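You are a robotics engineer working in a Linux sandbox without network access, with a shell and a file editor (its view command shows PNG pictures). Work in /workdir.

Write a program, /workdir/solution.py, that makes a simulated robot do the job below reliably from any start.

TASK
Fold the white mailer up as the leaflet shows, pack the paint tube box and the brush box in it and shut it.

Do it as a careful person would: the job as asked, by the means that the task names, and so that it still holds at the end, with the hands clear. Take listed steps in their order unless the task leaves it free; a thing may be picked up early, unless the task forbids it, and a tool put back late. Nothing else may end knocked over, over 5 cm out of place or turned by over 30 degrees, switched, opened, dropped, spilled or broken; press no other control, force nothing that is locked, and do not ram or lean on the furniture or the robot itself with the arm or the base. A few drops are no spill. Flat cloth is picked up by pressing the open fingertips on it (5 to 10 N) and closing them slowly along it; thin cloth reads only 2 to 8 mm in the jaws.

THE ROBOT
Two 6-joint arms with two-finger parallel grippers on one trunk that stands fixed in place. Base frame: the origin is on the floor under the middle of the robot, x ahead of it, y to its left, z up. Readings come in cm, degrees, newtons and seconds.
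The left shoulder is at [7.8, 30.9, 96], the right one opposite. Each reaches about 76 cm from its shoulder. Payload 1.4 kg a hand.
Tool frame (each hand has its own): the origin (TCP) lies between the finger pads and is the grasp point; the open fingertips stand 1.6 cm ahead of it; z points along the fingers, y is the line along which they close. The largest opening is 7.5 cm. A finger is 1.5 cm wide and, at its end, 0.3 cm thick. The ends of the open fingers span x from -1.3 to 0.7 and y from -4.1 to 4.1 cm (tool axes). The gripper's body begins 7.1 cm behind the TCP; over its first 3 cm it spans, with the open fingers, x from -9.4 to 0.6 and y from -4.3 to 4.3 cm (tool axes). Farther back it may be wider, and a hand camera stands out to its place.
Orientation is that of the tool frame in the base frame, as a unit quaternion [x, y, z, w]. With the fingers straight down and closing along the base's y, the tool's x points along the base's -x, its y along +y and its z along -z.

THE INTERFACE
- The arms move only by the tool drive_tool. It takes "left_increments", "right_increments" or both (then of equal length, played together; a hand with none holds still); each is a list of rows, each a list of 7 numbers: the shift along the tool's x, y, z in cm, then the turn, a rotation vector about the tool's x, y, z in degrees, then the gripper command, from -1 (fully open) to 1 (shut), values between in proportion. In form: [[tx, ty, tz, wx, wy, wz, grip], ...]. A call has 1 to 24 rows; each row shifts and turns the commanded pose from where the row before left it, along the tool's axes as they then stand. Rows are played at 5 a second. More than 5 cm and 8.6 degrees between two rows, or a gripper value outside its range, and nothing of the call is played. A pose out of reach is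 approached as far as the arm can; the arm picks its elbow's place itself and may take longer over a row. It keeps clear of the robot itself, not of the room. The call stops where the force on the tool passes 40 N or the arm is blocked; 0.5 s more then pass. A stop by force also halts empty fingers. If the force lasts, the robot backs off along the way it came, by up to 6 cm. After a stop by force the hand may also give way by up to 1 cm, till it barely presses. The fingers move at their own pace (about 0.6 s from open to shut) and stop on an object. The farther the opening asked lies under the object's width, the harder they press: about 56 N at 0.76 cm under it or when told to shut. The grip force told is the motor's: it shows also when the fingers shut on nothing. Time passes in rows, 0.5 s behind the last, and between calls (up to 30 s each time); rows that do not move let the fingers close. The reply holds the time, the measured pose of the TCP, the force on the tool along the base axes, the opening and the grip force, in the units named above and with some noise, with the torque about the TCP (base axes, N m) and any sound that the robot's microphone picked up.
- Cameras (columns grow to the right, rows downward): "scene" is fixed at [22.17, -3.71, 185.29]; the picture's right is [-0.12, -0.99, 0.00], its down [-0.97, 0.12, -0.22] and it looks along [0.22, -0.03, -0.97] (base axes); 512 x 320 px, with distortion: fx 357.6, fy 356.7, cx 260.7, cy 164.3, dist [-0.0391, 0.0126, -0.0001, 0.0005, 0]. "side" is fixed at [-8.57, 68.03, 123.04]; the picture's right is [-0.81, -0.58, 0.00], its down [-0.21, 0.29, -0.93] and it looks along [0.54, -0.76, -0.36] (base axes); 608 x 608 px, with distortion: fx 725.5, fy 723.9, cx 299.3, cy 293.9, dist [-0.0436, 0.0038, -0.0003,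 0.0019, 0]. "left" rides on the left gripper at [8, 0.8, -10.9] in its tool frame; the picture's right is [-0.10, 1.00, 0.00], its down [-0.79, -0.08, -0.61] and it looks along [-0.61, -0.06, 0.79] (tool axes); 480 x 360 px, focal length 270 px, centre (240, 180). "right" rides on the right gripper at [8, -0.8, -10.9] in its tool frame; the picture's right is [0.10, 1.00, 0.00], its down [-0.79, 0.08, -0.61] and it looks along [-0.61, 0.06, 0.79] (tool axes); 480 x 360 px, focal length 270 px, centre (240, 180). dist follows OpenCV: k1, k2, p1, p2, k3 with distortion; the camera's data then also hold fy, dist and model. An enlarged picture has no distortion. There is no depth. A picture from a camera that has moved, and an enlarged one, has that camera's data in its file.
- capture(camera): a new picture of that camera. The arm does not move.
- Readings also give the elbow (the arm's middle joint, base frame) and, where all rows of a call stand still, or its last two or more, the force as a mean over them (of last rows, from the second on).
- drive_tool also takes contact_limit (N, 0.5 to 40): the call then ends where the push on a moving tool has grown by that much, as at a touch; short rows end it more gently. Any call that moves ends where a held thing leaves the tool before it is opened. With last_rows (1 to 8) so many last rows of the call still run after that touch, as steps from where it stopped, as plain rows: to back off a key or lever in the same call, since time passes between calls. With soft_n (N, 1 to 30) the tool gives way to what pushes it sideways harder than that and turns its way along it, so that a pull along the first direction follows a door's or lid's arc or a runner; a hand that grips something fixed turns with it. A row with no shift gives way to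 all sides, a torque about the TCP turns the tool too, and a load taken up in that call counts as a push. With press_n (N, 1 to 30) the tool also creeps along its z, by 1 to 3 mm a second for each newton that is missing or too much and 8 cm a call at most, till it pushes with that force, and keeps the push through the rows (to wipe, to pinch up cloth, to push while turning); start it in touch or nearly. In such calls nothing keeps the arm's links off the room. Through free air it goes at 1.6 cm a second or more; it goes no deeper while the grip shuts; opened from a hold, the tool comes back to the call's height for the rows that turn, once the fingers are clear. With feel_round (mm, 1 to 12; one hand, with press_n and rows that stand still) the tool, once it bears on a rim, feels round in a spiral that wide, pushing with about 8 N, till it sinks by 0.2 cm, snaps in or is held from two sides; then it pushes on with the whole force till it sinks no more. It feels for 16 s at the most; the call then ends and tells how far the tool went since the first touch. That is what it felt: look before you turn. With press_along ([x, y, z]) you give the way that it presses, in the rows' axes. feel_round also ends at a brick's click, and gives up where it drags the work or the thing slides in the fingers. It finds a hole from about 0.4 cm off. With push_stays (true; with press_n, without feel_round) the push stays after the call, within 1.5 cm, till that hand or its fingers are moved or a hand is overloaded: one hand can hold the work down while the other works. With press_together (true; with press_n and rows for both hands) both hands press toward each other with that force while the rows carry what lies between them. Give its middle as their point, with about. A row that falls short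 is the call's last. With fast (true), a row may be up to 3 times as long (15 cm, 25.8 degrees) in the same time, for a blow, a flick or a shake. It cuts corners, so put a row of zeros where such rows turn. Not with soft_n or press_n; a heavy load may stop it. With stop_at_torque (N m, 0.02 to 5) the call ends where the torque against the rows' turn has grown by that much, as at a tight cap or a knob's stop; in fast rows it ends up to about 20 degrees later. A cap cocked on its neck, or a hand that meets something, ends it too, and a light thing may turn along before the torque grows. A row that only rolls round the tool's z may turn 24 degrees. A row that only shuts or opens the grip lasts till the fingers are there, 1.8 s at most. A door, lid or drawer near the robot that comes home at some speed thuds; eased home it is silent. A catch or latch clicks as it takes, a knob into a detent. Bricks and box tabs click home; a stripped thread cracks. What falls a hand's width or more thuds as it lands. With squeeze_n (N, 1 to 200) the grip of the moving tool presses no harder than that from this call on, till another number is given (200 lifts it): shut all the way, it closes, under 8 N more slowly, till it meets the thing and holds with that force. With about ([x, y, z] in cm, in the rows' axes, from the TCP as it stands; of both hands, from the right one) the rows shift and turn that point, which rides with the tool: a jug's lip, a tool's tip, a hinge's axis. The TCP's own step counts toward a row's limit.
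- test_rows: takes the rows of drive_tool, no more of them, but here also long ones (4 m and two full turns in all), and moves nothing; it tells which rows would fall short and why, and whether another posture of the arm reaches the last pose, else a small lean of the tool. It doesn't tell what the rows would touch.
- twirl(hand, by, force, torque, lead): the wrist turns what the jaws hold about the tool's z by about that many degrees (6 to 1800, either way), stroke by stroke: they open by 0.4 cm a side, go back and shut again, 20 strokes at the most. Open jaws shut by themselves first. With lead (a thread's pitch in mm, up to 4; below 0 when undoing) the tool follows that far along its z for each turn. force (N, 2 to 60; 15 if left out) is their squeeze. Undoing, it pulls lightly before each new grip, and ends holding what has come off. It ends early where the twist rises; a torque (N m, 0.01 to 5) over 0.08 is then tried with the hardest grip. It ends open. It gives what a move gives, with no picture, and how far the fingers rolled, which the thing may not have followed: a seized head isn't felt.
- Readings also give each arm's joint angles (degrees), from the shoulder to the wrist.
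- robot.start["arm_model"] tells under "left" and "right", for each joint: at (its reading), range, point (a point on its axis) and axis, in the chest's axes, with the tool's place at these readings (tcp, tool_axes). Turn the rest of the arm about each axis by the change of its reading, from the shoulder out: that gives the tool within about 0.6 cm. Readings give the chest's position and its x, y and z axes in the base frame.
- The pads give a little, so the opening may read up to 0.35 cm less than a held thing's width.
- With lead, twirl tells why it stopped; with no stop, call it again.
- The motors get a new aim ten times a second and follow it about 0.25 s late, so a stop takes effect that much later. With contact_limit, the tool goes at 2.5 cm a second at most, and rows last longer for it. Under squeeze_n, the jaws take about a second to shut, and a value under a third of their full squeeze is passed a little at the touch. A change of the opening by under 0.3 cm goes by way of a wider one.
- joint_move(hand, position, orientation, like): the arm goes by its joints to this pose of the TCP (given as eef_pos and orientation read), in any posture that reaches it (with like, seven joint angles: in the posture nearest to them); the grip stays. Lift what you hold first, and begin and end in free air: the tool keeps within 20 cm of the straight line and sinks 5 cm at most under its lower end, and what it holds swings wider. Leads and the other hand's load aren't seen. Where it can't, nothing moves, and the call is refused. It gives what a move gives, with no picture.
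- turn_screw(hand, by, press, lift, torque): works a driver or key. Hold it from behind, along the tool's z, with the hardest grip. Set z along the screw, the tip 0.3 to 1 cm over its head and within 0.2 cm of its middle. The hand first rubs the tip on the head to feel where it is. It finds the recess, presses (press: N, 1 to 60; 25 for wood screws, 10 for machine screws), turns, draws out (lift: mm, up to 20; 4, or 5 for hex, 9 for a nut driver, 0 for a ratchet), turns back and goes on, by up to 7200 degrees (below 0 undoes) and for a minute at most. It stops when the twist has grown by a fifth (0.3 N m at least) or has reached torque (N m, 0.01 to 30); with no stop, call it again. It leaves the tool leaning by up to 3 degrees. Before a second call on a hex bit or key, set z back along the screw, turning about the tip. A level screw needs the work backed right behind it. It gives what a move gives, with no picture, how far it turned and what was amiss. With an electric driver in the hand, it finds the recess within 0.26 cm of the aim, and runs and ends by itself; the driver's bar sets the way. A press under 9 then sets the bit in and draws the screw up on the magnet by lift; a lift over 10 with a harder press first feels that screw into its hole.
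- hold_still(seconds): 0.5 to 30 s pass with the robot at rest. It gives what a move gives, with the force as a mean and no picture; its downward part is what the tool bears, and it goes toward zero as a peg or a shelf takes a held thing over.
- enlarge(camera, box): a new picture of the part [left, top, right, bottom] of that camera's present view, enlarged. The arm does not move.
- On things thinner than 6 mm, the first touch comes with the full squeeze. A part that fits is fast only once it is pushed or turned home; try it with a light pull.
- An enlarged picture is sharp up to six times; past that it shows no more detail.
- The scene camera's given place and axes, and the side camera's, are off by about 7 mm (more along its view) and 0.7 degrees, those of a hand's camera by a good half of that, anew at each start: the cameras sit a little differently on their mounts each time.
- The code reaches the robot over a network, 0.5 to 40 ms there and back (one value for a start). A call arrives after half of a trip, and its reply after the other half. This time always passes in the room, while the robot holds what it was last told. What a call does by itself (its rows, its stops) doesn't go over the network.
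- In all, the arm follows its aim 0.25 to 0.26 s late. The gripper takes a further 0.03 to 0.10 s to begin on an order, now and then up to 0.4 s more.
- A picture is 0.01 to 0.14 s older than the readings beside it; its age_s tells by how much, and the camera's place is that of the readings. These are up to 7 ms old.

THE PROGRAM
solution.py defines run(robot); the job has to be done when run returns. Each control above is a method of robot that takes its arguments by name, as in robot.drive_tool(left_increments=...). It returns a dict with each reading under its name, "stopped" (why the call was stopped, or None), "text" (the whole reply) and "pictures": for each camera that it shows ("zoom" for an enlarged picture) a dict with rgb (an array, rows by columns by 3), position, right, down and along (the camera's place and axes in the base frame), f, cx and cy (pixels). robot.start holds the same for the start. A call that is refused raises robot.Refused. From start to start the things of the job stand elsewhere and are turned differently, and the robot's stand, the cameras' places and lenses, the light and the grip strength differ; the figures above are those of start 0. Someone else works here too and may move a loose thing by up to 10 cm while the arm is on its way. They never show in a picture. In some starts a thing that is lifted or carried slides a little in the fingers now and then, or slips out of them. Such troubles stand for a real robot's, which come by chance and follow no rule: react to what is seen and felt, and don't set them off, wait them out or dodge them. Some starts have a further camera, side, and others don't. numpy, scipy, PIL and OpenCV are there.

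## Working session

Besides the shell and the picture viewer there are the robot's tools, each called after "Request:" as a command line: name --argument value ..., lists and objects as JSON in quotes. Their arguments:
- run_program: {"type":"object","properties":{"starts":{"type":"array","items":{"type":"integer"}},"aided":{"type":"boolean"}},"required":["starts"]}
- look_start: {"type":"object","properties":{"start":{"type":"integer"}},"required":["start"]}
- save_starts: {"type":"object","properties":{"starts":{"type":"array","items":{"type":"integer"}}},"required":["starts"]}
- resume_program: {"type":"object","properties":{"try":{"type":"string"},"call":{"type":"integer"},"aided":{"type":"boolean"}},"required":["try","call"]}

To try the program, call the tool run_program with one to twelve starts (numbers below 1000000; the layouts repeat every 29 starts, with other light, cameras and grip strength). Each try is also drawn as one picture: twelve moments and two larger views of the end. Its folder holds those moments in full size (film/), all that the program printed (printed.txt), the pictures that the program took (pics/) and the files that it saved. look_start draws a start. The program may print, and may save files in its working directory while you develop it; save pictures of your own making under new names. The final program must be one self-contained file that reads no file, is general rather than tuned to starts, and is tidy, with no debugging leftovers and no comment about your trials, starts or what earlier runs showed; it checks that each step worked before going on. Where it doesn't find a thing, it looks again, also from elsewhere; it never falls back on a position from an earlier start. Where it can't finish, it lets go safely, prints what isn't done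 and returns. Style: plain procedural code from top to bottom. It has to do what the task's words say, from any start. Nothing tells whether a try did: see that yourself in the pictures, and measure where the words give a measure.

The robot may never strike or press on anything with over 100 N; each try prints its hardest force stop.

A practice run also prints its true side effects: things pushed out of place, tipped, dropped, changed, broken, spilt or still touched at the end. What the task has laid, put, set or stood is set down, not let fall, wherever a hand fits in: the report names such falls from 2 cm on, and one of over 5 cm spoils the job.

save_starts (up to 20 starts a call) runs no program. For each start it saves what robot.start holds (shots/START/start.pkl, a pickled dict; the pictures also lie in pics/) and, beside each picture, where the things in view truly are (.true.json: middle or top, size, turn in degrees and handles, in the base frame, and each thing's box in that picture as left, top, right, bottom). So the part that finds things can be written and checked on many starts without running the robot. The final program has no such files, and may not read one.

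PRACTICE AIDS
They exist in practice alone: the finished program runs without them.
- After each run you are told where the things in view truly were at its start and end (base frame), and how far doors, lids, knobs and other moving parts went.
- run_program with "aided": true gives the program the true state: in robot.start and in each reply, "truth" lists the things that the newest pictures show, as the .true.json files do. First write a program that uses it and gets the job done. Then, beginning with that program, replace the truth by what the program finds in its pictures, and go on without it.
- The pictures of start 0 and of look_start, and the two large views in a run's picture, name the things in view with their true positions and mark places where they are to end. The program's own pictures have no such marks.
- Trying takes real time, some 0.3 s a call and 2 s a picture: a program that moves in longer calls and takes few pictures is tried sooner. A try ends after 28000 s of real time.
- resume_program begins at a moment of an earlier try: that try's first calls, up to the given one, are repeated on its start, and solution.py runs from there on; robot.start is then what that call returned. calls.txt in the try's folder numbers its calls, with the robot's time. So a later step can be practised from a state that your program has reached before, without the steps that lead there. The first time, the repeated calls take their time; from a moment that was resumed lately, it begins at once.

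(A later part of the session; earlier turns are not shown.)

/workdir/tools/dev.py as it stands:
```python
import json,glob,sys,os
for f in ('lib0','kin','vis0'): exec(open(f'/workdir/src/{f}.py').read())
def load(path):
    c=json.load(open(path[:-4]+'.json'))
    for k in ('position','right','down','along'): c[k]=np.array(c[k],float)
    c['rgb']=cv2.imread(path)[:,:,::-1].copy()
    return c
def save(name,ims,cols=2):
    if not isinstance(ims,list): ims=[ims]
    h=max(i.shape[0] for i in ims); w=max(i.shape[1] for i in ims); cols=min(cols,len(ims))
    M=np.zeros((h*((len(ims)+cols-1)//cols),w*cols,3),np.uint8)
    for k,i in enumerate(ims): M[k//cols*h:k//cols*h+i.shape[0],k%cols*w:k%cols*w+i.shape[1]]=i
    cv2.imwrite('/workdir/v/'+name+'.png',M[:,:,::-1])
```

```bash
cd /workdir; cat fin/a_base.py fin/b_model.py
```

```text
"""Fold the white mailer, pack the paint tube box and the brush box in it and shut it.

Lengths are in cm, angles in degrees, forces in N. The box frame lies on the table under the
middle of the mailer's floor: u points to the lid, v to the left, w up.
"""
import re

import cv2
import numpy as np
from scipy.optimize import least_squares
from scipy.spatial.transform import Rotation

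LEFT, RIGHT = HANDS = ('left', 'right')
SIDE = {LEFT: 1, RIGHT: -1}
TABLE = 74.0
ZERO = np.zeros(3)
UP = np.array([0.0, 0.0, 1.0])
S = {}  # what the program knows so far: hands, cameras, box pose, fold angles, items


# ---------------------------------------------------------------- vectors and frames

def unit(v):
    v = np.asarray(v, float)
    return v / np.linalg.norm(v)


def sin(a):
    return np.sin(np.radians(a))


def cos(a):
    return np.cos(np.radians(a))


def atan(y, x):
    return np.degrees(np.arctan2(y, x))


def rot(v):
    """Rotation matrix of a rotation vector."""
    return cv2.Rodrigues(np.radians(np.asarray(v, float)))[0]


def rvec(R):
    return Rotation.from_matrix(R).as_rotvec(degrees=True)


def frame(z, x=None, y=None):
    """Axes with the given z, and x or y as near as possible to the given one."""
    z = unit(z)
    x = unit(np.cross(np.cross(z, x) if y is None else y, z))
    return np.stack([x, np.cross(z, x), z], 1)


def pointing(azimuth, tilt, x_azimuth):
    """Tool axes: fingers down, the tool's x toward x_azimuth, then tips tilted toward azimuth."""
    down = frame(-UP, x=[cos(x_azimuth), sin(x_azimuth), 0])
    return rot(np.array([sin(azimuth), -cos(azimuth), 0]) * tilt) @ down


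# ---------------------------------------------------------------- the arms

TIP = np.array([0.0, 0.0, 1.45])  # the fingers' end in the tool frame
JOINT_RANGE = np.array([[-148, 173], [-88, 118], [2, 175], [-88, 88], [2, 178], [-118, 118]], float)
UPPER_ARM, FOREARM, WRIST, ELBOW_KINK = 26.4, 25.22, 7.4, 13.77


def shoulder(hand):
    return np.array([6, 30 * SIDE[hand], 96.0])


def links(hand, q):
    """Shoulder, elbow and the two wrist points, and the pose of the TCP, at joint angles q."""
    s = SIDE[hand]
    out = np.array([cos(q[0]), -s * sin(q[0]), 0])
    across = np.cross(UP, out)
    slopes = np.array([90, q[1], q[1] + q[2] - ELBOW_KINK, q[1] + q[2] + q[3]])
    ways = np.outer(sin(slopes), out) + np.outer(cos(slopes), UP)
    points = shoulder(hand) + np.cumsum(ways * [[2], [UPPER_ARM], [FOREARM], [WRIST]], 0)
    z = cos(s * (q[4] - 90)) * ways[3] + sin(s * (q[4] - 90)) * across
    x = rot(-s * q[5] * z) @ np.cross(across, ways[3])
    return points, points[3] + 4.45 * x + 16.62 * z, np.stack([x, np.cross(z, x), z], 1)


def forward(hand, q):
    return links(hand, q)[1:]


def inverse(hand, p, R):
    """Joint angles for a pose of the TCP, and how far they lie inside the arm's reach."""
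    s, z = SIDE[hand], R[:, 2]
    wrist = p - 4.45 * R[:, 0] - 16.62 * z - shoulder(hand)
    out = unit([wrist[0], wrist[1], 0])
    across = np.cross(UP, out)
    slope = atan(z @ out, z[2]) % 360
    way = sin(slope) * out + cos(slope) * UP
    far, high = (wrist - WRIST * way) @ out - 2, (wrist - WRIST * way)[2]
    span = np.hypot(far, high)
    bend = (span ** 2 - UPPER_ARM ** 2 - FOREARM ** 2) / (2 * UPPER_ARM * FOREARM)
    bend = np.degrees(np.arccos(np.clip(bend, -1, 1)))
    lift = atan(far, high) - atan(FOREARM * sin(bend), UPPER_ARM + FOREARM * cos(bend))
    x = np.cross(across, way)
    q = np.array([-s * atan(out[1], out[0]), lift, bend + ELBOW_KINK, slope - lift - bend - ELBOW_KINK,
                  90 + s * np.degrees(np.arcsin(z @ across)), -s * atan(R[:, 0] @ np.cross(z, x), R[:, 0] @ x)])
    return q, min(joint_margin(q), (UPPER_ARM + FOREARM - span) * 10)


def joint_margin(q):
    return min((q - JOINT_RANGE[:, 0]).min(), (JOINT_RANGE[:, 1] - q).min())


def reading(hand):
    """The pose of the TCP as the motors tell it."""
    last = S['last']
    return np.array(last[hand + '_eef_pos'], float), Rotation.from_quat(last[hand + '_orientation']).as_matrix()


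def joints(hand):
    return inverse(hand, *reading(hand))[0]


def jaws(hand):
    return S['last'][hand + '_finger_gap']


def true_pose(hand, q, errors=None):
    """Where the fingers' end truly is, given the arm's errors (joints, base shift, tool turn)."""
    errors = S[hand]['errors'] if errors is None else errors
    p, R = forward(hand, q + errors[:6])
    R = R @ rot(errors[9:])
    return p + errors[6:9] + R @ TIP, R


def joints_for(hand, tip, R):
    errors = S[hand]['errors']
    q, margin = inverse(hand, tip - R @ TIP - errors[6:9], R @ rot(-errors[9:]))
    return q - errors[:6], min(margin, joint_margin(q - errors[:6]))


def now(hand):
    return true_pose(hand, joints(hand))


# ---------------------------------------------------------------- the mailer as hinged panels

HALF = 0.15  # half the card's thickness


def mirrored(outline):
    return [(u, -v) for u, v in outline[::-1]]


def make_panels():
    """name: (parent, point on the hinge, hinge axis, outline on the flat blank, anticlockwise)."""
    panels = {}
    for name, parent, u, way, half in (
            ('floor', None, 0, 0, [(4.4, 8.3), (-4.4, 8.3)]),
            ('front', 'floor', -4.4, 1, [(-4.4, 8), (-9.27, 8), (-9.27, 1.08), (-8.5, .8), (-8.2, .2)]),
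            ('back', 'floor', 4.4, -1, [(9.3, 8), (4.4, 8)]),
            ('lid', 'back', 9.3, -1, [(17.8, 7.27), (9.3, 7.27)]),
            ('tuck', 'lid', 17.8, -1, [(22.05, 4.6), (21.9, 5.4), (21.4, 6.1), (20.7, 6.6), (19.9, 6.73),
                                       (17.8, 6.73)])):
        panels[name] = (parent, np.array([u, 0, 0.0]), np.array([0, way, 0.0]), np.array(half + mirrored(half)))
    ear = [(9.02, 8), (8.95, 9.45), (7.5, 11.95), (5.15, 11.95), (4.75, 11.55), (4.75, 8)]
    for hand, s in SIDE.items():
        for name, parent, outline in (
                ('front ear', 'front', [(-u, v) for u, v in ear[::-1]]),
                ('back ear', 'back', ear),
                ('outer', 'floor', [(4.4, 8.3), (4.53, 9), (4.53, 13.25), (-4.53, 13.25), (-4.53, 9), (-4.4, 8.3)]),
                ('top', hand + ' outer', [(4.12, 13.25), (4.1, 13.9), (-4.1, 13.9), (-4.12, 13.25)]),
                ('inner', hand + ' top', [(4.1, 13.9), (3.8, 18.55), (1.1, 18.55), (.85, 18.85), (-.85, 18.85),
                                          (-1.1, 18.55), (-3.8, 18.55), (-4.1, 13.9)]),
                ('wing', 'lid', [(17.05, 7.27), (15.7, 11.2), (13.1, 11.2), (12.1, 10.6), (11.2, 9.95),
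                                 (10.5, 9.25), (9.95, 8.5), (9.62, 7.75), (9.55, 7.27)])):
            panels[f'{hand} {name}'] = (parent, np.array([0, s * outline[0][1], 0]), np.array([s, 0, 0.0]),
                                        np.array(outline if s > 0 else mirrored(outline)))
    return panels


PANELS = make_panels()
HINGES = list(PANELS)[1:]


def place(angles):
    """Each panel's (R, t), taking points of the flat blank to the box frame."""
    poses = {'floor': (np.eye(3), HALF * UP)}
    for name in HINGES:
        parent, point, axis, _ = PANELS[name]
        R, t = poses[parent]
        turn = rot(axis * angles.get(name, 0))
        poses[name] = (R @ turn, t + R @ (point - turn @ point))
    return poses


def rim_samples(outline, half, step=0.4):
    """Points along both faces' rims of a slab, with the outward and the face's direction at each."""
    rows = []
    for a, b in zip(outline, np.roll(outline, -1, 0)):
        count = max(1, int(np.linalg.norm(b - a) / step))
        du, dv = unit(b - a)
        rows += [[(*(a + (b - a) * (k + .5) / count), face * half), (dv, -du, 0), (0, 0, face)]
                 for k in range(count) for face in (1, -1)]
    return np.array(rows, float)


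def slab_faces(outline, half):
    top, bottom = (np.c_[outline, np.full(len(outline), w)] for w in (half, -half))
    return [top, bottom, *np.stack([top, np.roll(top, 1, 0), np.roll(bottom, 1, 0), bottom], 1)]


def hangs_on(name, hinge):
    return name is not None and (name == hinge or hangs_on(PANELS[name][0], hinge))


RIMS = {name: rim_samples(panel[3], HALF) for name, panel in PANELS.items()}
FACES = {name: slab_faces(panel[3], HALF) for name, panel in PANELS.items()}
MOVED_BY = np.array([[hangs_on(name, hinge) for hinge in HINGES] for name in PANELS for _ in RIMS[name]])


def mailer(pose, angles):
    """The mailer in the base frame: rim samples, faces, and each hinge's point and axis."""
    origin, axes = pose
    poses = {name: (axes @ R, origin + axes @ t) for name, (R, t) in place(angles).items()}
    rims = np.vstack([RIMS[name] @ R.T + [t, ZERO, ZERO] for name, (R, t) in poses.items()])
    faces = [face @ R.T + t for name, (R, t) in poses.items() for face in FACES[name]]
    hinges = np.array([(R @ PANELS[name][1] + t, R @ PANELS[name][2]) for name, (R, t) in poses.items()])
    return rims, faces, hinges[1:]
```

```bash
cd /workdir; cat fin/c_views.py
```

```text
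# ---------------------------------------------------------------- pictures

TABLE_TINT = 0.09  # how far the table's colour index lies over the card's
FINGER_ENDS = np.array([[.6, -3.86, 1.3], [.6, 3.86, 1.3]])  # of the open fingers, in the tool frame
ITEMS = {LEFT: {'name': 'brush box', 'colour': 'red', 'size': (12, 3, 1.2)},
         RIGHT: {'name': 'paint tube box', 'colour': 'blue', 'size': (8.5, 4, 1.2)}}


def project(view, points):
    """Pixel places and depths of points."""
    d = (np.asarray(points, float) - view['position']) @ view['axes']
    depth = np.maximum(d[..., 2], 1e-3)
    x, y = d[..., 0] / depth, d[..., 1] / depth
    if view.get('dist') is not None:
        k1, k2, p1, p2, k3 = view['dist']
        r = np.minimum(x * x + y * y, 2)
        gain = 1 + k1 * r + k2 * r ** 2 + k3 * r ** 3
        x, y = x * gain + 2 * p1 * x * y + p2 * (r + 2 * x * x), y * gain + p1 * (r + 2 * y * y) + 2 * p2 * x * y
    return np.stack([view['f'] * x + view['cx'], view.get('fy', view['f']) * y + view['cy']], -1), d[..., 2]


def pick(image, pixels, outside=0.0):
    """An image's values at rows of pixel places."""
    pixels = np.clip(pixels - .5, -9, 9999).astype(np.float32)
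    return cv2.remap(image, pixels[..., 0], pixels[..., 1], cv2.INTER_LINEAR, borderValue=outside)


def cover(view, shapes, solid=False):
    """Mask of what flat polygons, or the hulls of point sets, cover in a view."""
    mask = np.zeros(view['rgb'].shape[:2], np.uint8)
    pixels, depths = project(view, np.vstack(shapes))
    ends = np.cumsum([len(shape) for shape in shapes])
    for shape, end in zip(shapes, ends):
        q, near = pixels[end - len(shape):end], depths[end - len(shape):end] - 1
        if near.max() <= 0:
            continue
        if near.min() < 0:
            kept = []
            for i, a in enumerate(shape):
                kept += [a] * int(near[i] >= 0)
                others = range(len(shape)) if solid else [(i + 1) % len(shape)]
                kept += [a + (shape[j] - a) * near[i] / (near[i] - near[j]) for j in others if near[i] * near[j] < 0]
            q = project(view, kept)[0]
        q = ((q - .5) * 16).astype(np.int32)
        cv2.fillPoly(mask, [cv2.convexHull(q) if solid else q], 1, shift=4)
    return mask


def block(xs, ys, zs):
    return np.array([[x, y, z] for x in xs for y in ys for z in zs], float)


def tube(a, b, radius):
    a, b, turns = np.array(a, float), np.array(b, float), np.arange(0, 360, 45)
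    ring = radius * np.c_[cos(turns), sin(turns)] @ frame(b - a, x=[.3, .5, .8])[:, :2].T
    return np.vstack([a + ring, b + ring])


def arm_hulls(hand, margin, camera=True):
    """Point sets whose hulls hold an arm and its gripper, with a margin round the fingers."""
    tip, R = now(hand)
    inner, camera_at = jaws(hand) / 2 - margin, np.array([8.7, .8 * SIDE[hand], -12])
    levels = [(1.45 + margin, -.6, .3), (-.85, -2.6, .6), (-4, -5.5, 1.9), (-6, -9.4, 2.3), (-7.1, -9.4, 2.3)]
    slices = [block((x - margin, .7 + margin), (inner, inner + thick + 2 * margin), [z]) for z, x, thick in levels]
    parts = [np.vstack(pair) * [1, s, 1] for pair in zip(slices, slices[1:]) for s in (1, -1)]
    parts.append(block((-9.4 - margin, .8 + margin), (-4.3 - margin, 4.3 + margin), (-9 - 3 * margin, -6.8)))
    if not camera:
        return [tip + (part - TIP) @ R.T for part in parts]
    parts += [tube((-4.45, 0, -10), (-4.45, 0, -20), 4.3), tube((-2, 0, -13), camera_at, 1 + margin),
              camera_at + block(*[(-2.4, 2.4)] * 3)]
    points = links(hand, joints(hand) + S[hand]['errors'][:6])[0]
    way = unit(points[3] - points[2])
    points = [*points, points[3] + 11 * np.cross(way, unit(np.cross(UP, points[0] - shoulder(hand))))]
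    return [tip + (part - TIP) @ R.T for part in parts] + [tube(a, b, 4.8) for a, b in zip(points, points[1:])]


def as_view(camera, picture):
    """A picture with its colour index, and with the readings that belong to it."""
    view = dict(picture, camera=camera, position=np.array(picture['position'], float),
                axes=np.stack([picture[k] for k in ('right', 'down', 'along')], 1))
    red, green, blue = cv2.split(cv2.GaussianBlur(picture['rgb'].astype(np.float32), (0, 0), .7))
    view['index'] = np.where(red < 246, (green - red) / (green + red + 40), -1)
    view['red'] = red > 1.55 * np.maximum(green, blue) + 8
    view['blue'] = (blue > 1.25 * red + 8) & (blue > 1.05 * green + 4)
    if camera in HANDS:
        p, R = reading(camera)
        view.update(q=joints(camera), on_tool=(R.T @ (view['position'] - p) - TIP, R.T @ view['axes']))
    return view


def nudged(view, by):
    """The view with its camera shifted, and turned about its pivot."""
    turn, pivot = rot(by[3:]), view['pivot']
    return dict(view, position=pivot + by[:3] + turn @ (view['position'] - pivot), axes=turn @ view['axes'])


def seated(view):
    """The view from its camera's calibrated place, with a mask of what the arms leave free."""
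    camera = view['camera']
    if camera in HANDS:
        tip, R = true_pose(camera, view['q'])
        offset, axes = view['on_tool']
        view = dict(view, pivot=tip, position=tip + R @ (offset + S[camera]['mount']), axes=R @ axes)
    else:
        view = nudged(dict(view, pivot=view['position']), S['scene error'])
    hulls = [hull for hand in HANDS for hull in arm_hulls(hand, .15 if hand == camera else .6, hand != camera)]
    return dict(view, free=1 - cover(view, hulls, solid=True).astype(np.float32))


def tinted(view):
    """The view with a map that is 0 on the card and 1 on the green table, and the items masked."""
    green = 1 + (view['index'] - S['tints'][view['camera']]) / TABLE_TINT
    items = cv2.dilate((view['red'] | view['blue']).astype(np.uint8), np.ones((5, 5)))
    return dict(view, green=np.clip(green, -.3, 1.3), free=view['free'] * (1 - items))


def on_plane(view, height):
    """Where each pixel's ray meets a level plane (lens distortion left aside)."""
    rows, columns = np.indices(view['index'].shape) + .5
    rays = np.dstack([(columns - view['cx']) / view['f'], (rows - view['cy']) / view['f'], np.ones(rows.shape)])
    rays = rays @ view['axes'].T
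    return view['position'][:2] + rays[..., :2] * (height - view['position'][2]) / np.minimum(rays[..., 2:], -1e-3)


def in_work_area(places):
    return (np.abs(places - [52, 0]) < [32, 48]).all(-1)


def learn_tint(views):
    """The table's colour index in one camera: the upper of the levels seen in the work area."""
    values = np.concatenate([v['index'][in_work_area(on_plane(v, TABLE)) & (v['free'] > 0)] for v in views])
    S['tints'][views[0]['camera']] = np.median(values[values > np.percentile(values, 92) - TABLE_TINT / 2])


def outline(view, rims, faces):
    """The rim samples that lie on a model's outline: numbers, 3-D normals, pixels, normals there, cm a pixel."""
    points, outward, facing = rims.transpose(1, 0, 2)
    rays = points - view['position']
    normals = np.cross(np.cross(outward, facing), rays)
    normals /= np.linalg.norm(normals, axis=1, keepdims=True)
    normals *= np.sign((normals * (outward + facing)).sum(1, keepdims=True))
    pixels, depths = project(view, points)
    across = normals @ view['axes'][:, :2]
    length = np.linalg.norm(across, axis=1)
    across /= length[:, None]
    beside = pixels[:, None] + across[:, None] * [[2], [3.5]]
    keep = ((normals * outward).sum(1) >= 0) & ((normals * facing).sum(1) >= 0) & (depths > 2)
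    keep &= pick(cover(view, faces).astype(np.float32), beside, 1.0).max(1) < .5
    keep = np.flatnonzero(keep)
    return keep, normals[keep], pixels[keep], across[keep], (depths * length / view['f'])[keep]


def edge_offsets(view, pixels, across, reach):
    """How many pixels outward of each place the nearest step from card to table lies; NaN for none."""
    steps = np.arange(-int(reach.max()) - 4, int(reach.max()) + 5)
    line = pixels[:, None] + steps[:, None] * across[:, None]
    green, free = pick(view['green'], line), pick(view['free'], line) > .99
    inner, outer = green[:, 2:-4], green[:, 3:-3]
    found = (inner < .5) & (outer >= .5) & (green[:, 4:-2] + green[:, 5:-1] + green[:, 6:] > 1.95)
    found &= free[:, :-6] & free[:, 3:-3] & free[:, 6:] & (np.minimum(green[:, 1:-5], green[:, :-6]) < .35)
    offsets = steps[2:-4] + (.5 - inner) / np.maximum(outer - inner, 1e-6)
    offsets = np.where(found & (np.abs(offsets) < reach[:, None]), offsets, np.inf)
    nearest = offsets[np.arange(len(offsets)), np.abs(offsets).argmin(1)]
    return np.where(np.isinf(nearest), np.nan, nearest)


def sweep(view, pose, angles, reach, turn, step):
    """The shift and turn on the table that lay the model's outline best on the picture's."""
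    rims, faces, _ = mailer(pose, angles)
    keep, normals = outline(view, rims, faces)[:2]
    points, normals = rims[keep, 0][::2] - pose[0], normals[::2]
    shifts = block(*[np.arange(-reach, reach + step / 2, step)] * 2, [0])
    green = cv2.blur(np.clip(view['green'], 0, 1), (3, 3)) * view['free']
    found = []
    for yaw in np.arange(-turn, turn + step, 3 * step):
        R = rot(yaw * UP)
        inner, outer = (pick(green, project(view, pose[0] + shifts[:, None] + (points + d * normals) @ R.T)[0])
                        for d in (-.7 * step, .7 * step))
        score = (outer - 1.5 * inner).mean(1)
        found.append((score.max(), pose[0] + shifts[score.argmax()], R @ pose[1]))
    return max(found, key=lambda each: each[0])[1:]


def fit(views, pose, angles, spread, play):
    """Fit pose, fold angles and small camera errors to the mailer's outline in all views at once.

    spread holds the uncertainty of the pose (shift, turn) and of each hinge, play that of each camera.
    Returns pose, angles, camera errors, the length of outline matched and that which lies on bare table.
    """
    sigma = np.concatenate([spread, *play]) + 1e-6
    x, own = np.zeros(len(sigma)), 6 + len(HINGES)
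    for scale in (2.5, 2.5, 1.8, 1.2, .8, .5, .3, .2, .1):
        pose_x = pose[0] + x[:3], rot(x[3:6]) @ pose[1]
        angles_x = {name: angles.get(name, 0) + d for name, d in zip(HINGES, x[6:])}
        rims, faces, hinges = mailer(pose_x, angles_x)
        rows, matched, bare = [np.zeros((0, len(x) + 3))], 0, 0
        for k, view in enumerate(views):
            view = nudged(view, x[own + 6 * k:][:6])
            keep, normals, pixels, across, size = outline(view, rims, faces)
            if not len(keep):
                continue
            points, J = rims[keep, 0], np.zeros((len(keep), len(x)))
            swing = np.cross(points[:, None] - hinges[:, 0], normals[:, None])
            J[:, :6] = np.c_[normals, np.radians(np.cross(points - pose_x[0], normals))]
            J[:, 6:own] = np.radians((swing * hinges[:, 1]).sum(2)) * MOVED_BY[keep]
            J[:, own + 6 * k:][:, :6] = -np.c_[normals, np.radians(np.cross(points - view['pivot'], normals))]
            reach = np.hypot(scale * np.linalg.norm(J * sigma, axis=1), .15 + 1.5 * size)
            miss = edge_offsets(view, pixels, across, np.minimum(reach / size, 70)) * size
            rows.append(np.c_[J, miss, reach, .12 + size][~np.isnan(miss)])
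            inside = pixels[:, None] - across[:, None] * np.linspace(-3, 4, 8)[:, None]
            matched += .4 * (~np.isnan(miss)).sum()
            bare += .4 * (((pick(view['green'], inside) * pick(view['free'], inside)).min(1) > .6) & np.isnan(miss)).sum()
        rows = np.vstack(rows)
        J, (miss, reach, noise) = rows[:, :-3], rows[:, -3:].T
        step = np.zeros(len(x))
        for soft in (1, .5, .3, .25):
            weight = 1 / noise ** 2 / (1 + ((miss - J @ step) / (soft * reach)) ** 2) ** 2
            step = np.linalg.solve((J.T * weight) @ J + np.diag(sigma ** -2.0), (J.T * weight) @ miss - x / sigma ** 2)
        x += step
    angles_x = {name: angles.get(name, 0) + d for name, d in zip(HINGES, x[6:])}
    return (pose[0] + x[:3], rot(x[3:6]) @ pose[1]), angles_x, x[own:].reshape(-1, 6), matched, bare


def finger_ends(view, brightness):
    """The pixel places of the open fingers' ends, or None where they don't stand out."""
    found = []
    for q in project(view, FINGER_ENDS)[0].astype(int) - 30:
        patch = cv2.resize(brightness[q[1]:q[1] + 70, q[0]:q[0] + 60], None, fx=5, fy=5, interpolation=cv2.INTER_CUBIC)
        level = (np.percentile(patch[-60:], 20) + np.percentile(patch[:100], 25)) / 2
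        for _ in range(3):
            count, labels = cv2.connectedComponents((patch < level).astype(np.uint8))
            sizes = np.bincount(labels[-1], minlength=count) * (np.arange(count) > 0)
            rows, columns = np.nonzero(labels == sizes.argmax())
            top = rows.min()
            if top < 25 or not sizes.any():
                return None
            column, end = columns[rows < top + 8].mean(), rows < top + 40
            around = patch[top - 25:top + 10, max(0, int(column) - 25):int(column) + 25]
            level = (np.percentile(around, 35) + np.median(patch[rows[end], columns[end]])) / 2
        found.append(q + [(column + .5) / 5, top / 5])
    return np.array(found)


def learn_mount(views):
    """How far a hand's camera sits off its given place, from its views of the open fingers."""
    offset, axes = views[0]['on_tool']
    view = dict(views[0], position=offset + TIP, axes=axes)
    seen = finger_ends(view, np.max([v['rgb'][..., 1] for v in views], 0).astype(np.float32))
    if seen is not None:
        shift = least_squares(lambda x: (project(view, FINGER_ENDS - x)[0] - seen).ravel(), ZERO).x
        S[view['camera']]['mount'] = shift if np.linalg.norm(shift) < 2 else ZERO


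def learn_arms(views, pose):
    """Fit both arms' errors and the flat blank's pose to the hand cameras' views of it.

    Returns that pose, and how many views agree with it for the hand that has fewer.
    """
    rough = pose
    for play in ([1, 1, 1, 4, 4, 4], [.5, .5, .5, 2, 2, 2]):
        sightings = []
        for view in map(seated, views):
            hand = view['camera']
            (by,), matched, bare = fit([tinted(view)], pose, {}, np.zeros(6 + len(HINGES)), [play])[2:]
            tip, R = true_pose(hand, view['q'])
            if matched > 20 + 3 * bare:
                sightings.append((hand, view['q'], (tip + by[:3] - pose[0]) @ pose[1], pose[1].T @ rot(by[3:]) @ R))

        def unpack(x):
            return (rough[0] + [*x[:2], 0], rot(x[2] * UP) @ rough[1]), dict(zip(HANDS, x[3:].reshape(2, 12)))

        def misses(x):
            (origin, axes), errors = unpack(x)
            rows = [x / ([1, 1, .7] + ([1.5] * 6 + [.6] * 3 + [.5] * 3) * 2)]
            for hand, q, tip, R in sightings:
                p, Q = true_pose(hand, q, errors[hand])
                rows += [(p - origin - axes @ tip) / .1, rvec(Q @ R.T @ axes.T) / .25]
            return np.concatenate(rows)

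        result = least_squares(misses, np.zeros(27), loss='soft_l1', f_scale=3)
        pose, errors = unpack(result.x)
        for hand in HANDS:
            S[hand]['errors'] = errors[hand]
    agree = np.abs(result.fun[27:].reshape(-1, 6)).max(1, initial=0) < 5
    return pose, min(sum(ok for ok, seen in zip(agree, sightings) if seen[0] == hand) for hand in HANDS)


def patch_of(view, colour, zone=True):
    """Points on the hull of the largest patch of a colour, except where it is cut off; and its pixels."""
    mask = cv2.morphologyEx((view[colour] & zone).astype(np.uint8), cv2.MORPH_CLOSE, np.ones((5, 5)))
    count, labels, stats, _ = cv2.connectedComponentsWithStats(mask * (view['free'] > 0))
    if count < 2 or stats[1:, 4].max() < 20:
        return np.zeros((0, 2)), mask > 0
    patch = cv2.dilate((labels == 1 + stats[1:, 4].argmax()).astype(np.uint8), np.ones((3, 3))) > 0
    hull = cv2.convexHull(np.argwhere(patch)[:, ::-1].astype(np.float32))[:, 0] + .5
    points = np.vstack([np.linspace(a, b, int(np.linalg.norm(b - a) / 2) + 1, endpoint=False)
                        for a, b in zip(hull, np.roll(hull, 1, 0))])
    clear = cv2.erode(view['free'], np.ones((7, 7)), borderValue=0) * cv2.dilate(patch.astype(np.float32), np.ones((5, 5)))
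    return points[pick(clear, points[None])[0] > .99], patch


def fit_block(view, points, size, centre, axes, spread):
    """Fit a block to points on its outline. Returns the mean miss in cm, its centre and its axes."""
    corners = block(*np.outer(size, [-.5, .5]))

    def moved(x):
        return centre + axes @ (x[:3] * spread[:3]), axes @ rot(x[3:] * spread[3:])

    def misses(x):
        middle, R = moved(x)
        q, depths = project(view, middle + corners @ R.T)
        q = q[cv2.convexHull(q.astype(np.float32), returnPoints=False)[:, 0]]
        normals = (np.roll(q, -1, 0) - q) @ [[0, -1], [1, 0]]
        normals /= np.linalg.norm(normals, axis=1, keepdims=True)
        outside = (points @ normals.T - (q * normals).sum(1)).max(1)
        return np.r_[outside * max(depths.mean(), 5) / view['f'] / .1, x]

    result = least_squares(misses, np.zeros(6), loss='soft_l1', max_nfev=40)
    return (.1 * np.abs(result.fun[:-6]).mean(), *moved(result.x))


def item_in(view, hand):
    """The place of a hand's item on the table, the azimuth of its length, and whether it stands on edge."""
    length, width, thickness = ITEMS[hand]['size']
    places = on_plane(view, TABLE + 1.5)
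    points, patch = patch_of(view, ITEMS[hand]['colour'], in_work_area(places))
    if len(points) < 12:
        return None
    middle = np.median(places[patch], 0)
    along = np.linalg.eigh(np.cov(places[patch].T))[1][:, 1]
    fits = [(*fit_block(view, points, size, np.array([*middle, TABLE + size[2] / 2]),
                        rot((atan(along[1], along[0]) + turn) * UP), np.array([5, 5, .05, .1, .1, 40])), standing)
            for standing, size in ((True, (length, thickness, width)), (False, (length, width, thickness)))
            for turn in (0, 25, -25)]
    miss, centre, R, standing = min(fits, key=lambda each: each[0] * (1 if each[3] else 1.3))
    bearing = atan(*(centre - shoulder(hand))[1::-1])
    azimuth = bearing + (atan(R[1, 0], R[0, 0]) - bearing + 90) % 180 - 90
    return (centre[:2], azimuth, standing) if miss < .2 + .7 * project(view, centre)[1] / view['f'] else None
```

```bash
cd /workdir; cat src/lib1.py; cat src/aid.py src/dev.py mk.py
```

```text
import time, pickle, re
import numpy as np, cv2
from scipy.spatial.transform import Rotation as Rot
np.set_printoptions(precision=1,suppress=True,linewidth=200)
S={}
HANDS=('left','right'); L_,R_=HANDS
SIDE={'left':1,'right':-1}
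TIP=np.array([0.0,0,1.45])
LAG_UP=np.array([.29,.58,.52,.42,.38,.42]); LAG_DOWN=np.array([.29,.95,.55,.42,.4,.38])
def unit(v):
    v=np.asarray(v,float); return v/np.linalg.norm(v)
def rot(v): return Rot.from_rotvec(np.asarray(v,float),degrees=True).as_matrix()
def rvec(R): return Rot.from_matrix(R).as_rotvec(degrees=True)
def frame(z,x=None,y=None):
    z=unit(z)
    if y is None: y=np.cross(z,x)
    x=unit(np.cross(y,z)); return np.stack([x,np.cross(z,x),z],1)
def ori(az,tilt,xaz):
    a,b=np.radians([az,xaz])
    return rot(np.array([np.sin(a),-np.cos(a),0])*tilt)@frame([0,0,-1],x=[np.cos(b),np.sin(b),0])
def read(h):
    r=S['last']; return np.array(r[h+'_eef_pos'],float),Rot.from_quat(r[h+'_orientation']).as_matrix()
def true_pose(h,q,cal=None):
    cal=S[h]['cal'] if cal is None else cal
    p,R=fk(h,q+cal[:6]); R=R@rot(cal[9:12]); return p+cal[6:9]+R@TIP,R
def joints_for(h,tip,R):
    cal=S[h]['cal']; q,m=ik(h,tip-R@TIP-cal[6:9],R@rot(-cal[9:12])); q=q-cal[:6]
    return q,min(m,(q-LIM[:,0]).min(),(LIM[:,1]-q).min())
def now(h): return true_pose(h,ik(h,*read(h))[0])
def tob(p,R=None):
    o,Rb=S['box']; return Rb.T@(p-o) if R is None else (Rb.T@(p-o),Rb.T@R)
def tipb(h): return tob(now(h)[0])
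def rebase(h):
    H=S[h]; H['cmd']=read(h); H['aim']=now(h); H['q']=ik(h,*read(h))[0]; H['lead']=np.zeros(6); H['F']=np.zeros(3)
def begin(robot):
    S['robot']=robot; S['last']=robot.start; S['n']=0
    for h in HANDS:
        S[h]={'cal':np.zeros(12),'shots':[],'g':1-2*robot.start[h+'_finger_gap']/7.5 if .3<robot.start[h+'_finger_gap']<7.3 else (-1. if robot.start[h+'_finger_gap']>7 else 1.)}; rebase(h)
def gap(x): return float(np.clip(1-2*x/7.5,-1,1))
def B(tip,R=None,g=None,F=None):
    o,Rb=S['box']; return (None if tip is None else o+Rb@np.array(tip,float),None if R is None else Rb@R,g,None if F is None else Rb@np.array(F,float))
KP=np.array([80,80,80,10,10,10.])
def jac(h,q):
    p,R=fk(h,q); J=[]
    for d in np.eye(6)*.01:
        p2,R2=fk(h,q+d); J.append((p2+R2@TIP-p-R@TIP)/np.radians(.01)/100)
    return np.array(J)
def go(left=None,right=None,step=2.5,turn=6.0,n=1,hold=0,ff=1.0,**kw):
    T={h:(t if isinstance(t,list) else [t]) for h,t in (('left',left),('right',right)) if t is not None}
    K=max(len(t) for t in T.values()); way={h:[] for h in T}; cur={h:(*S[h]['aim'],S[h]['g'],S[h]['F']) for h in T}
    for k in range(K):
        N=n; nxt={}
        for h,t in T.items():
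            t=t[min(k,len(t)-1)]; t=tuple(t)+(None,)*(4-len(t))
            nxt[h]=[a if b is None else b for a,b in zip(cur[h],t)]
            N=max(N,int(np.ceil(np.linalg.norm(nxt[h][0]-cur[h][0])/step+np.linalg.norm(nxt[h][3]-cur[h][3])/3-1e-6)),int(np.ceil(np.linalg.norm(rvec(cur[h][1].T@nxt[h][1]))/turn-1e-6)))
        for h in T:
            p,R,g,F=cur[h]; w=rvec(R.T@nxt[h][1])
            way[h]+=[(p+(nxt[h][0]-p)*f,R@rot(w*f),nxt[h][2],F+(nxt[h][3]-F)*f) for f in np.arange(1,N+1)/N]
        cur=nxt
    poses={}
    for h in T:
        H=S[h]; poses[h]=[(*H['cmd'],H['g'])]; worst=99
        q=ik(h,*read(h))[0]; H['lead']=np.clip(H['lead']+H['q']-q,-LAG_DOWN,LAG_UP); H['q']=q
        for tip,R,g,F in way[h]+[way[h][-1]]*hold:
            q,m=joints_for(h,tip,R); d=q-H['q']; worst=min(worst,m)
            H['lead']=np.clip(H['lead']+d*6,-LAG_DOWN*ff,LAG_UP*ff); H['q']=q
            poses[h].append((*fk(h,q+H['lead']+(np.degrees(jac(h,q)@F/KP) if F.any() else 0)),g))
        if worst<1: print('MARGIN',h,worst,q)
        if worst<-25 and not S.get('dry'): raise RuntimeError('out of reach')
        H['cmd']=poses[h][-1][:2]; H['aim']=(tip,R); H['g']=g; H['F']=F
    start={h:P[0][:2] for h,P in poses.items()}; at=1; heard=''; count=len(poses[h]); stops=0
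    while at<count:
        rows={h:[] for h in poses}; index=[]
        for i in range(at,count):
            d={h:(start[h][1].T@(P[i][0]-start[h][0]),rvec(start[h][1].T@P[i][1])) for h,P in poses.items()}
            N=1+int(max(max(np.linalg.norm(t)/4.9,np.linalg.norm(w)/8.5) for t,w in d.values()))
            if stops and not index: N=min(24,4*N)
            if len(index)+N>24: break
            for h,(t,w) in d.items(): rows[h]+=[[*map(float,rot(-w*k/N)@t/N),*map(float,w/N),float(poses[h][i][2])] for k in range(N)]; start[h]=poses[h][i][:2]
            index+=[i]*N
        r=S['last']=S['robot'].drive_tool(**{h+'_increments':rows[h] for h in rows},**kw); S['n']+=1; at=index[-1]+1; heard+=r['text']
        odd=[l for l in r['text'].split('\n') if not l.startswith(('clock','left_','right_','chest','truth','left joints allow','right joints allow','stops so far'))]
        if odd: print(S['n'],'TEXT' if 'click' not in odd[0] else '',[o[:110] for o in odd])
        if r['stopped']:
            stops+=1; show('STOP'); print('STOP cmd',[np.linalg.norm(start[h][0]-read(h)[0]) for h in start]); look('stop',*HANDS)
            if stops>1:
                for h in HANDS: rebase(h)
                break
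            at=index[int(re.search(r'row (\d+)',r['stopped'])[1])-1]; start={h:read(h) for h in HANDS}
            for h in HANDS: poses.setdefault(h,[(*S[h]['cmd'],S[h]['g'])]*count)
        elif 'out of reach' in r['text']:
            for h in T:
                try: S['last']=S['robot'].joint_move(hand=h,position=list(r[h+'_eef_pos']),orientation=list(r[h+'_orientation'])); S['n']+=1; rebase(h); S[h]['cmd']=(np.array(r[h+'_eef_pos']),Rot.from_quat(r[h+'_orientation']).as_matrix())
                except S['robot'].Refused as e: print('TEXT',e); rebase(h)
            break
    if not S.get('dry'): trace(S['n'],*['%s %s e%s F%s g%.2f'%(h[0],tipb(h),S['box'][1].T@(now(h)[0]-S[h]['aim'][0]),(S['box'][1].T@r[h+'_wrist_force']).round().astype(int),r[h+'_finger_gap']) for h in HANDS])
    return heard
def servo(h,skip=(0,0,0),tol=.3,times=3,limit=5):
    k=S['box'][1]@np.array(skip,float); extra=np.zeros(3)
    for _ in range(times):
        e=S[h]['aim'][0]-now(h)[0]; e-=k*(k@e)
        if np.linalg.norm(e)<tol or S.get('dry'): break
        J=jac(h,S[h]['q']); d=np.linalg.solve(100*J.T@(J/KP[:,None])+.12*np.eye(3),.75*e)
        d=(extra+d)*min(1,limit/np.linalg.norm(extra+d))-extra; extra=extra+d; go(**{h:(None,None,None,S[h]['F']+d)},n=2)
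    return S['box'][1].T@extra
def show(tag,hs=HANDS):
    r=S['last']
    for h in hs:
        print(S['n'],tag,h[0],'tip',tipb(h),'err',S['box'][1].T@(now(h)[0]-S[h]['aim'][0]),'F',(S['box'][1].T@r[h+'_wrist_force']).round().astype(int),'g',r[h+'_finger_gap'])
def cap(c):
    S['n']+=1; r=S['robot'].capture(camera=c); S['tr']=r.get('truth',[]); return r['pictures'][c]
SHORT={'right ':'R','left ':'L','front ear':'fe','back ear':'be','outer wall':'out','inner wall':'in','wall top':'top',' wall':'','lid wing':'wing'}
def truth(tag,T=None):
    T=S['tr'] if T is None else T; s=' '.join(f"{t['name'][13:]}={t['now']:.0f}" for t in sorted(T,key=lambda t:t['name']) if 'now' in t and abs(t['now'])>=2.5)
    for a,b in SHORT.items(): s=s.replace(a,b)
    print(S['n'],tag,s,*['@%s %s %s y%d t%d'%(*t['centre'],t['yaw']+90,t['tilt']) for t in T if t['name']=='white mailer'])
def look(tag,*cams):
    T={}
    for c in cams or ('right',):
        cap(c); T.update({t['name']:t for t in S['tr']})
    S['tr']=list(T.values()); truth(tag)
def thing(name):
    t=[t for t in S['tr'] if t['name']==name]
    if not t: cap('scene'); t=[t for t in S['tr'] if t['name']==name]
    return t[0]
def true_box():
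    if S.get("dry"): return
    t=thing('white mailer'); S['box']=(np.array([*t['centre'][:2],74]),rot([0,0,t['yaw']+90]))
def proj(c,P):
    d=np.asarray(P,float)-c['position']
    z=d@c['along']; x=d@c['right']/z; y=d@c['down']/z
    if c.get('dist') is not None:
        k1,k2,p1,p2,k3=c['dist']; r=x*x+y*y; g=1+k1*r+k2*r*r+k3*r**3
        x,y=x*g+2*p1*x*y+p2*(r+2*x*x), y*g+p1*(r+2*y*y)+2*p2*x*y
    return np.stack([c['f']*x+c['cx'],c.get('fy',c['f'])*y+c['cy']],-1)
def zoom(cam,P,rad):
    c=S.setdefault('cam_'+cam,None) or cap(cam); S['cam_'+cam]=c
    q=proj(c,P); w=rad*c['f']/((np.array(P)-c['position'])@c['along']); H,W=c['rgb'].shape[:2]
    wx=w*W/H
    b=[int(max(0,q[0]-wx)),int(max(0,q[1]-w)),int(min(W,q[0]+wx)),int(min(H,q[1]+w))]
    S['n']+=1; r=S['robot'].enlarge(camera=cam,box=b); S['tr']=r.get('truth',[])
    return r['pictures']['zoom']
def shot(h):
    c=cap(h); c['read']=read(h); c['q']=ik(h,*read(h))[0]; c['hand']=h; return c
def seat(c):
    h=c['hand']; p,R=c['read']; tip,Rt=true_pose(h,c['q']); d=dict(c,tip=tip,R=Rt)
    d['position']=tip+Rt@(R.T@(c['position']-p)+S[h]['mount']-TIP)
    for k in ('right','down','along'): d[k]=Rt@R.T@c[k]
    return d
def calib(c,ang={},names=None):
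    o,Rb=S['box']; h=c['hand']; c=seat(c); tip,R=c['tip'],c['R']; H=S[h]
    x,cc,q,m=fit_cam(cam_in(c,o,Rb),ang,tob(tip),names)
    H['shots'].append((c['q'],tip+Rb@x[:3],rot(Rb@x[3:])@R))
    def res(cal):
        e=[cal/([1.5]*6+[1.]*3+[.5]*3)]
        for qq,p,R in H['shots']:
            p2,R2=true_pose(h,qq,cal); e+=[(p2-p)/.1,rvec(R2@R.T)/.25]
        return np.concatenate(e)
    H['cal']=least_squares(res,H['cal']).x; H['aim']=true_pose(h,H['q'])
    print('calib',h,x,q[:2])
BULK=np.array([[9,0,-12],[.6,4.3,-8],[.6,-4.3,-8],[-9.4,4.3,-8],[-9.4,-4.3,-8],[-4.45,0,-13],[-4.45,0,-17]])
def room(h,tip,R):
    q,m=joints_for(h,tip,R); P=tip+(BULK-TIP)@R.T
    return min(m/3,(np.hypot(np.maximum(P[:,0]-13,0),np.maximum(np.abs(P[:,2]-90.5)-1.5,0))-[2,0,0,0,0,3.5,3.5]).min())
def easy(h,t):
    tip,R=t[:2]; e=unit([*(tip[:2]-[6,30*SIDE[h]]),0]); best=None
    for a in sorted(range(-30,46,3),key=abs):
        Q=rot(np.cross(e,[0,0,1])*a)@R; m=room(h,tip,Q)
        if best is None or m>best[0]: best=(m,Q)
        if m>2.5: break
    return (tip,best[1],*t[2:])
Z3=np.zeros(3)
NAMES={'front wall':'front','back wall':'back','lid':'lid','tuck flap':'tuck'}
for _n,_w in (('L','left'),('R','right')):
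    NAMES.update({_w+' '+a:b+_n for a,b in (('front ear','fear'),('back ear','bear'),('outer wall','outer'),('wall top','top'),('inner wall','inner'),('lid wing','wing'))})
def packed(c): return dict(c,rgb=cv2.imencode('.png',c['rgb'])[1])
def gather(cams,centre,rad=17):
    C={};T={}
    for c in cams:
        if c=='scene': S['cam_scene']=S['robot'].start['pictures']['scene'] if 'cam_scene' not in S else S['cam_scene']; C[c]=zoom('scene',centre,rad)
        else: C[c]=shot(c)
        T.update({t['name']:t for t in S['tr']})
    S['tr']=list(T.values()); return C
def dump(tag,C,**k):
    pickle.dump(dict(k,tag=tag,C={n:packed(c) for n,c in C.items()},truth=S['tr'],box=S['box'],ang=dict(S['ang']),hands={h:dict(cal=S[h]['cal'],mount=S[h].get('mount'),q=ik(h,*read(h))[0],gap=S['last'][h+'_finger_gap']) for h in HANDS}),open('d%03d_%s.pkl'%(S['n'],tag),'wb'))
def measure(tag,*free,**ang):
    S['ang'].update(ang)
    if S.get('dry'): return
    C=gather((*HANDS,'scene'),S['box'][0]+S['box'][1]@[3,0,3]); T={t['name']:t for t in S['tr']}
    dump(tag,C,free=free); truth(tag); true_box()
    for t in S['tr']:
        if NAMES.get(t['name'][13:]) in free: S['ang'][NAMES[t['name'][13:]]]=t['now']
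    T={NAMES.get(t['name'][13:]):t for t in S['tr']}
    if 'lid' in free and 'lid' not in T and {'wingL','wingR'}&set(T):
        fit=lambda x:np.concatenate([on(k,13.6,8.9*s,lid=x[0],**{k:T[k]['now']})-tob(np.array(T[k]['centre'])) for k,s in (('wingL',1),('wingR',-1)) if k in T])
        S['ang']['lid']=least_squares(fit,[20.]).x[0]; print('lid from wings',S['ang']['lid'])
    if S.get('holder'): retake(S['holder'])
def find_item(h,tag):
    name=ITEMS[h][0]
    if S.get('dry'): t=thing(name); return S['item'].setdefault(h,(np.array(t['centre'][:2]),(t['yaw']+90)%180-90,True))
    if tag=='first': S['tr']=S['robot'].start['truth']
    else:
        C=gather((h,),None); S['n']+=1
        r=S['robot'].capture(camera='scene') if tag=='lost' else None
        if r: C['scene']=r['pictures']['scene']; S['tr']+=r['truth']
        dump('item_'+tag,C,hand=h,prior=S['item'][h]); S['n']-=not r
    t=thing(name); S['item'][h]=(np.array(t['centre'][:2]),(t['yaw']+90)%180-90,t['tilt']>45); return S['item'][h]
def start():
    S['tr']=S['robot'].start['truth']; true_box(); S['ang']={}; S['item']={}; C={h:[] for h in HANDS}; o=S['box'][0]; S['home']=o.copy(); S['s']=1 if o[1]>2 else -1
    go(**{h:(np.array([np.clip(now(h)[0][0],26,34),22.*s,97]),ori(0,0,180),-1) for h,s in SIDE.items()},step=4,turn=8)
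    for k,(tip,a) in enumerate((([0,11.5,9],(90,15,130)),([0,12,6.5],(70,28,80)),([0,14,7],(90,40,150)))):
        go(**{h:easy(h,(B(np.array(tip)*[1,s,1])[0],ori(-a[0]*s,a[1],a[2]*s),-1)) for h,s in SIDE.items()},step=3.5,turn=8)
        if k==0 and not S.get('dry'): dump('start',gather(('scene',),o+S['box'][1]@[6,0,0],24),scene=packed(S['robot'].start['pictures']['scene']))
        for h in HANDS: C[h].append(shot(h))
    if S.get('dry'): return
    dump('calib',{h+str(k):c for h in HANDS for k,c in enumerate(C[h])})
    for h in HANDS:
        c=C[h][0]; m=mount(dict(c,rgb=np.max([c['rgb'] for c in C[h]],0)),*c['read']); print('mount',h,m); S[h]['mount']=m[0]
        for c in C[h]: calib(c)
import builtins
def log(*a,**k): builtins.print(*a,**k,file=open('log.txt','a'))
def trace(*a): builtins.print(*a,file=open('trace.txt','a'))
def print(*a,**k):
    log(*a,**k); trace('#',*a)
    if (S.get('loud') or any(isinstance(x,str) and x in ('TEXT','MARGIN') for x in a)) and S.setdefault('said',0)<7: S['said']+=1; builtins.print(' '.join(map(str,a))[:90])
def checkpoint(name):
    keep={k:v for k,v in S.items() if k not in ('robot','last','tr') and not k.startswith('cam_')}
    pickle.dump(keep,open('ck_%s.pkl'%name,'wb')); log('== %s at call %d, t=%.0f'%(name,S['n'],S['last']['clock']))
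def run(robot):
    begin(robot); todo=STAGES
    if RESUME:
        import base64
        S.update(pickle.loads(base64.b64decode(RESUME[1]))); S['tr']=robot.start.get('truth',[])
        todo=STAGES[[f.__name__ for f in STAGES].index(RESUME[0])+1:]
    for f in todo:
        if f.__name__==LOUD: S['loud']=True
        try: f()
        except Exception as e:
            import traceback; log(traceback.format_exc()); builtins.print('FAILED',f.__name__,repr(e)); return
        checkpoint(f.__name__)
        if f.__name__==UNTIL: break
# usage: mk.py STAGEFILE [from=RUN:stage] [until=stage]
import sys,glob,base64,pickle,py_compile
a=dict(x.split('=') for x in sys.argv[2:]); src=''.join(open(f'/workdir/src/{n}.py').read()+'\n' for n in ('lib1','kin','vis0',*sys.argv[1].split(','),'dev'))
res=None
if 'from' in a:
    run,st=a['from'].split(':'); d=sorted(glob.glob(f'/workdir/runs/{run}*'))[0]; raw=open(f'{d}/ck_{st}.pkl','rb').read()
    res=(st,base64.b64encode(raw).decode()); print('resume',d.split('/')[-1],'call',pickle.loads(raw)['n'])
open('/workdir/solution.py','w').write(src+f'RESUME={res!r}\nUNTIL={a.get("until")!r}\nLOUD={a.get("loud","start")!r}\n'); py_compile.compile('/workdir/solution.py')
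```

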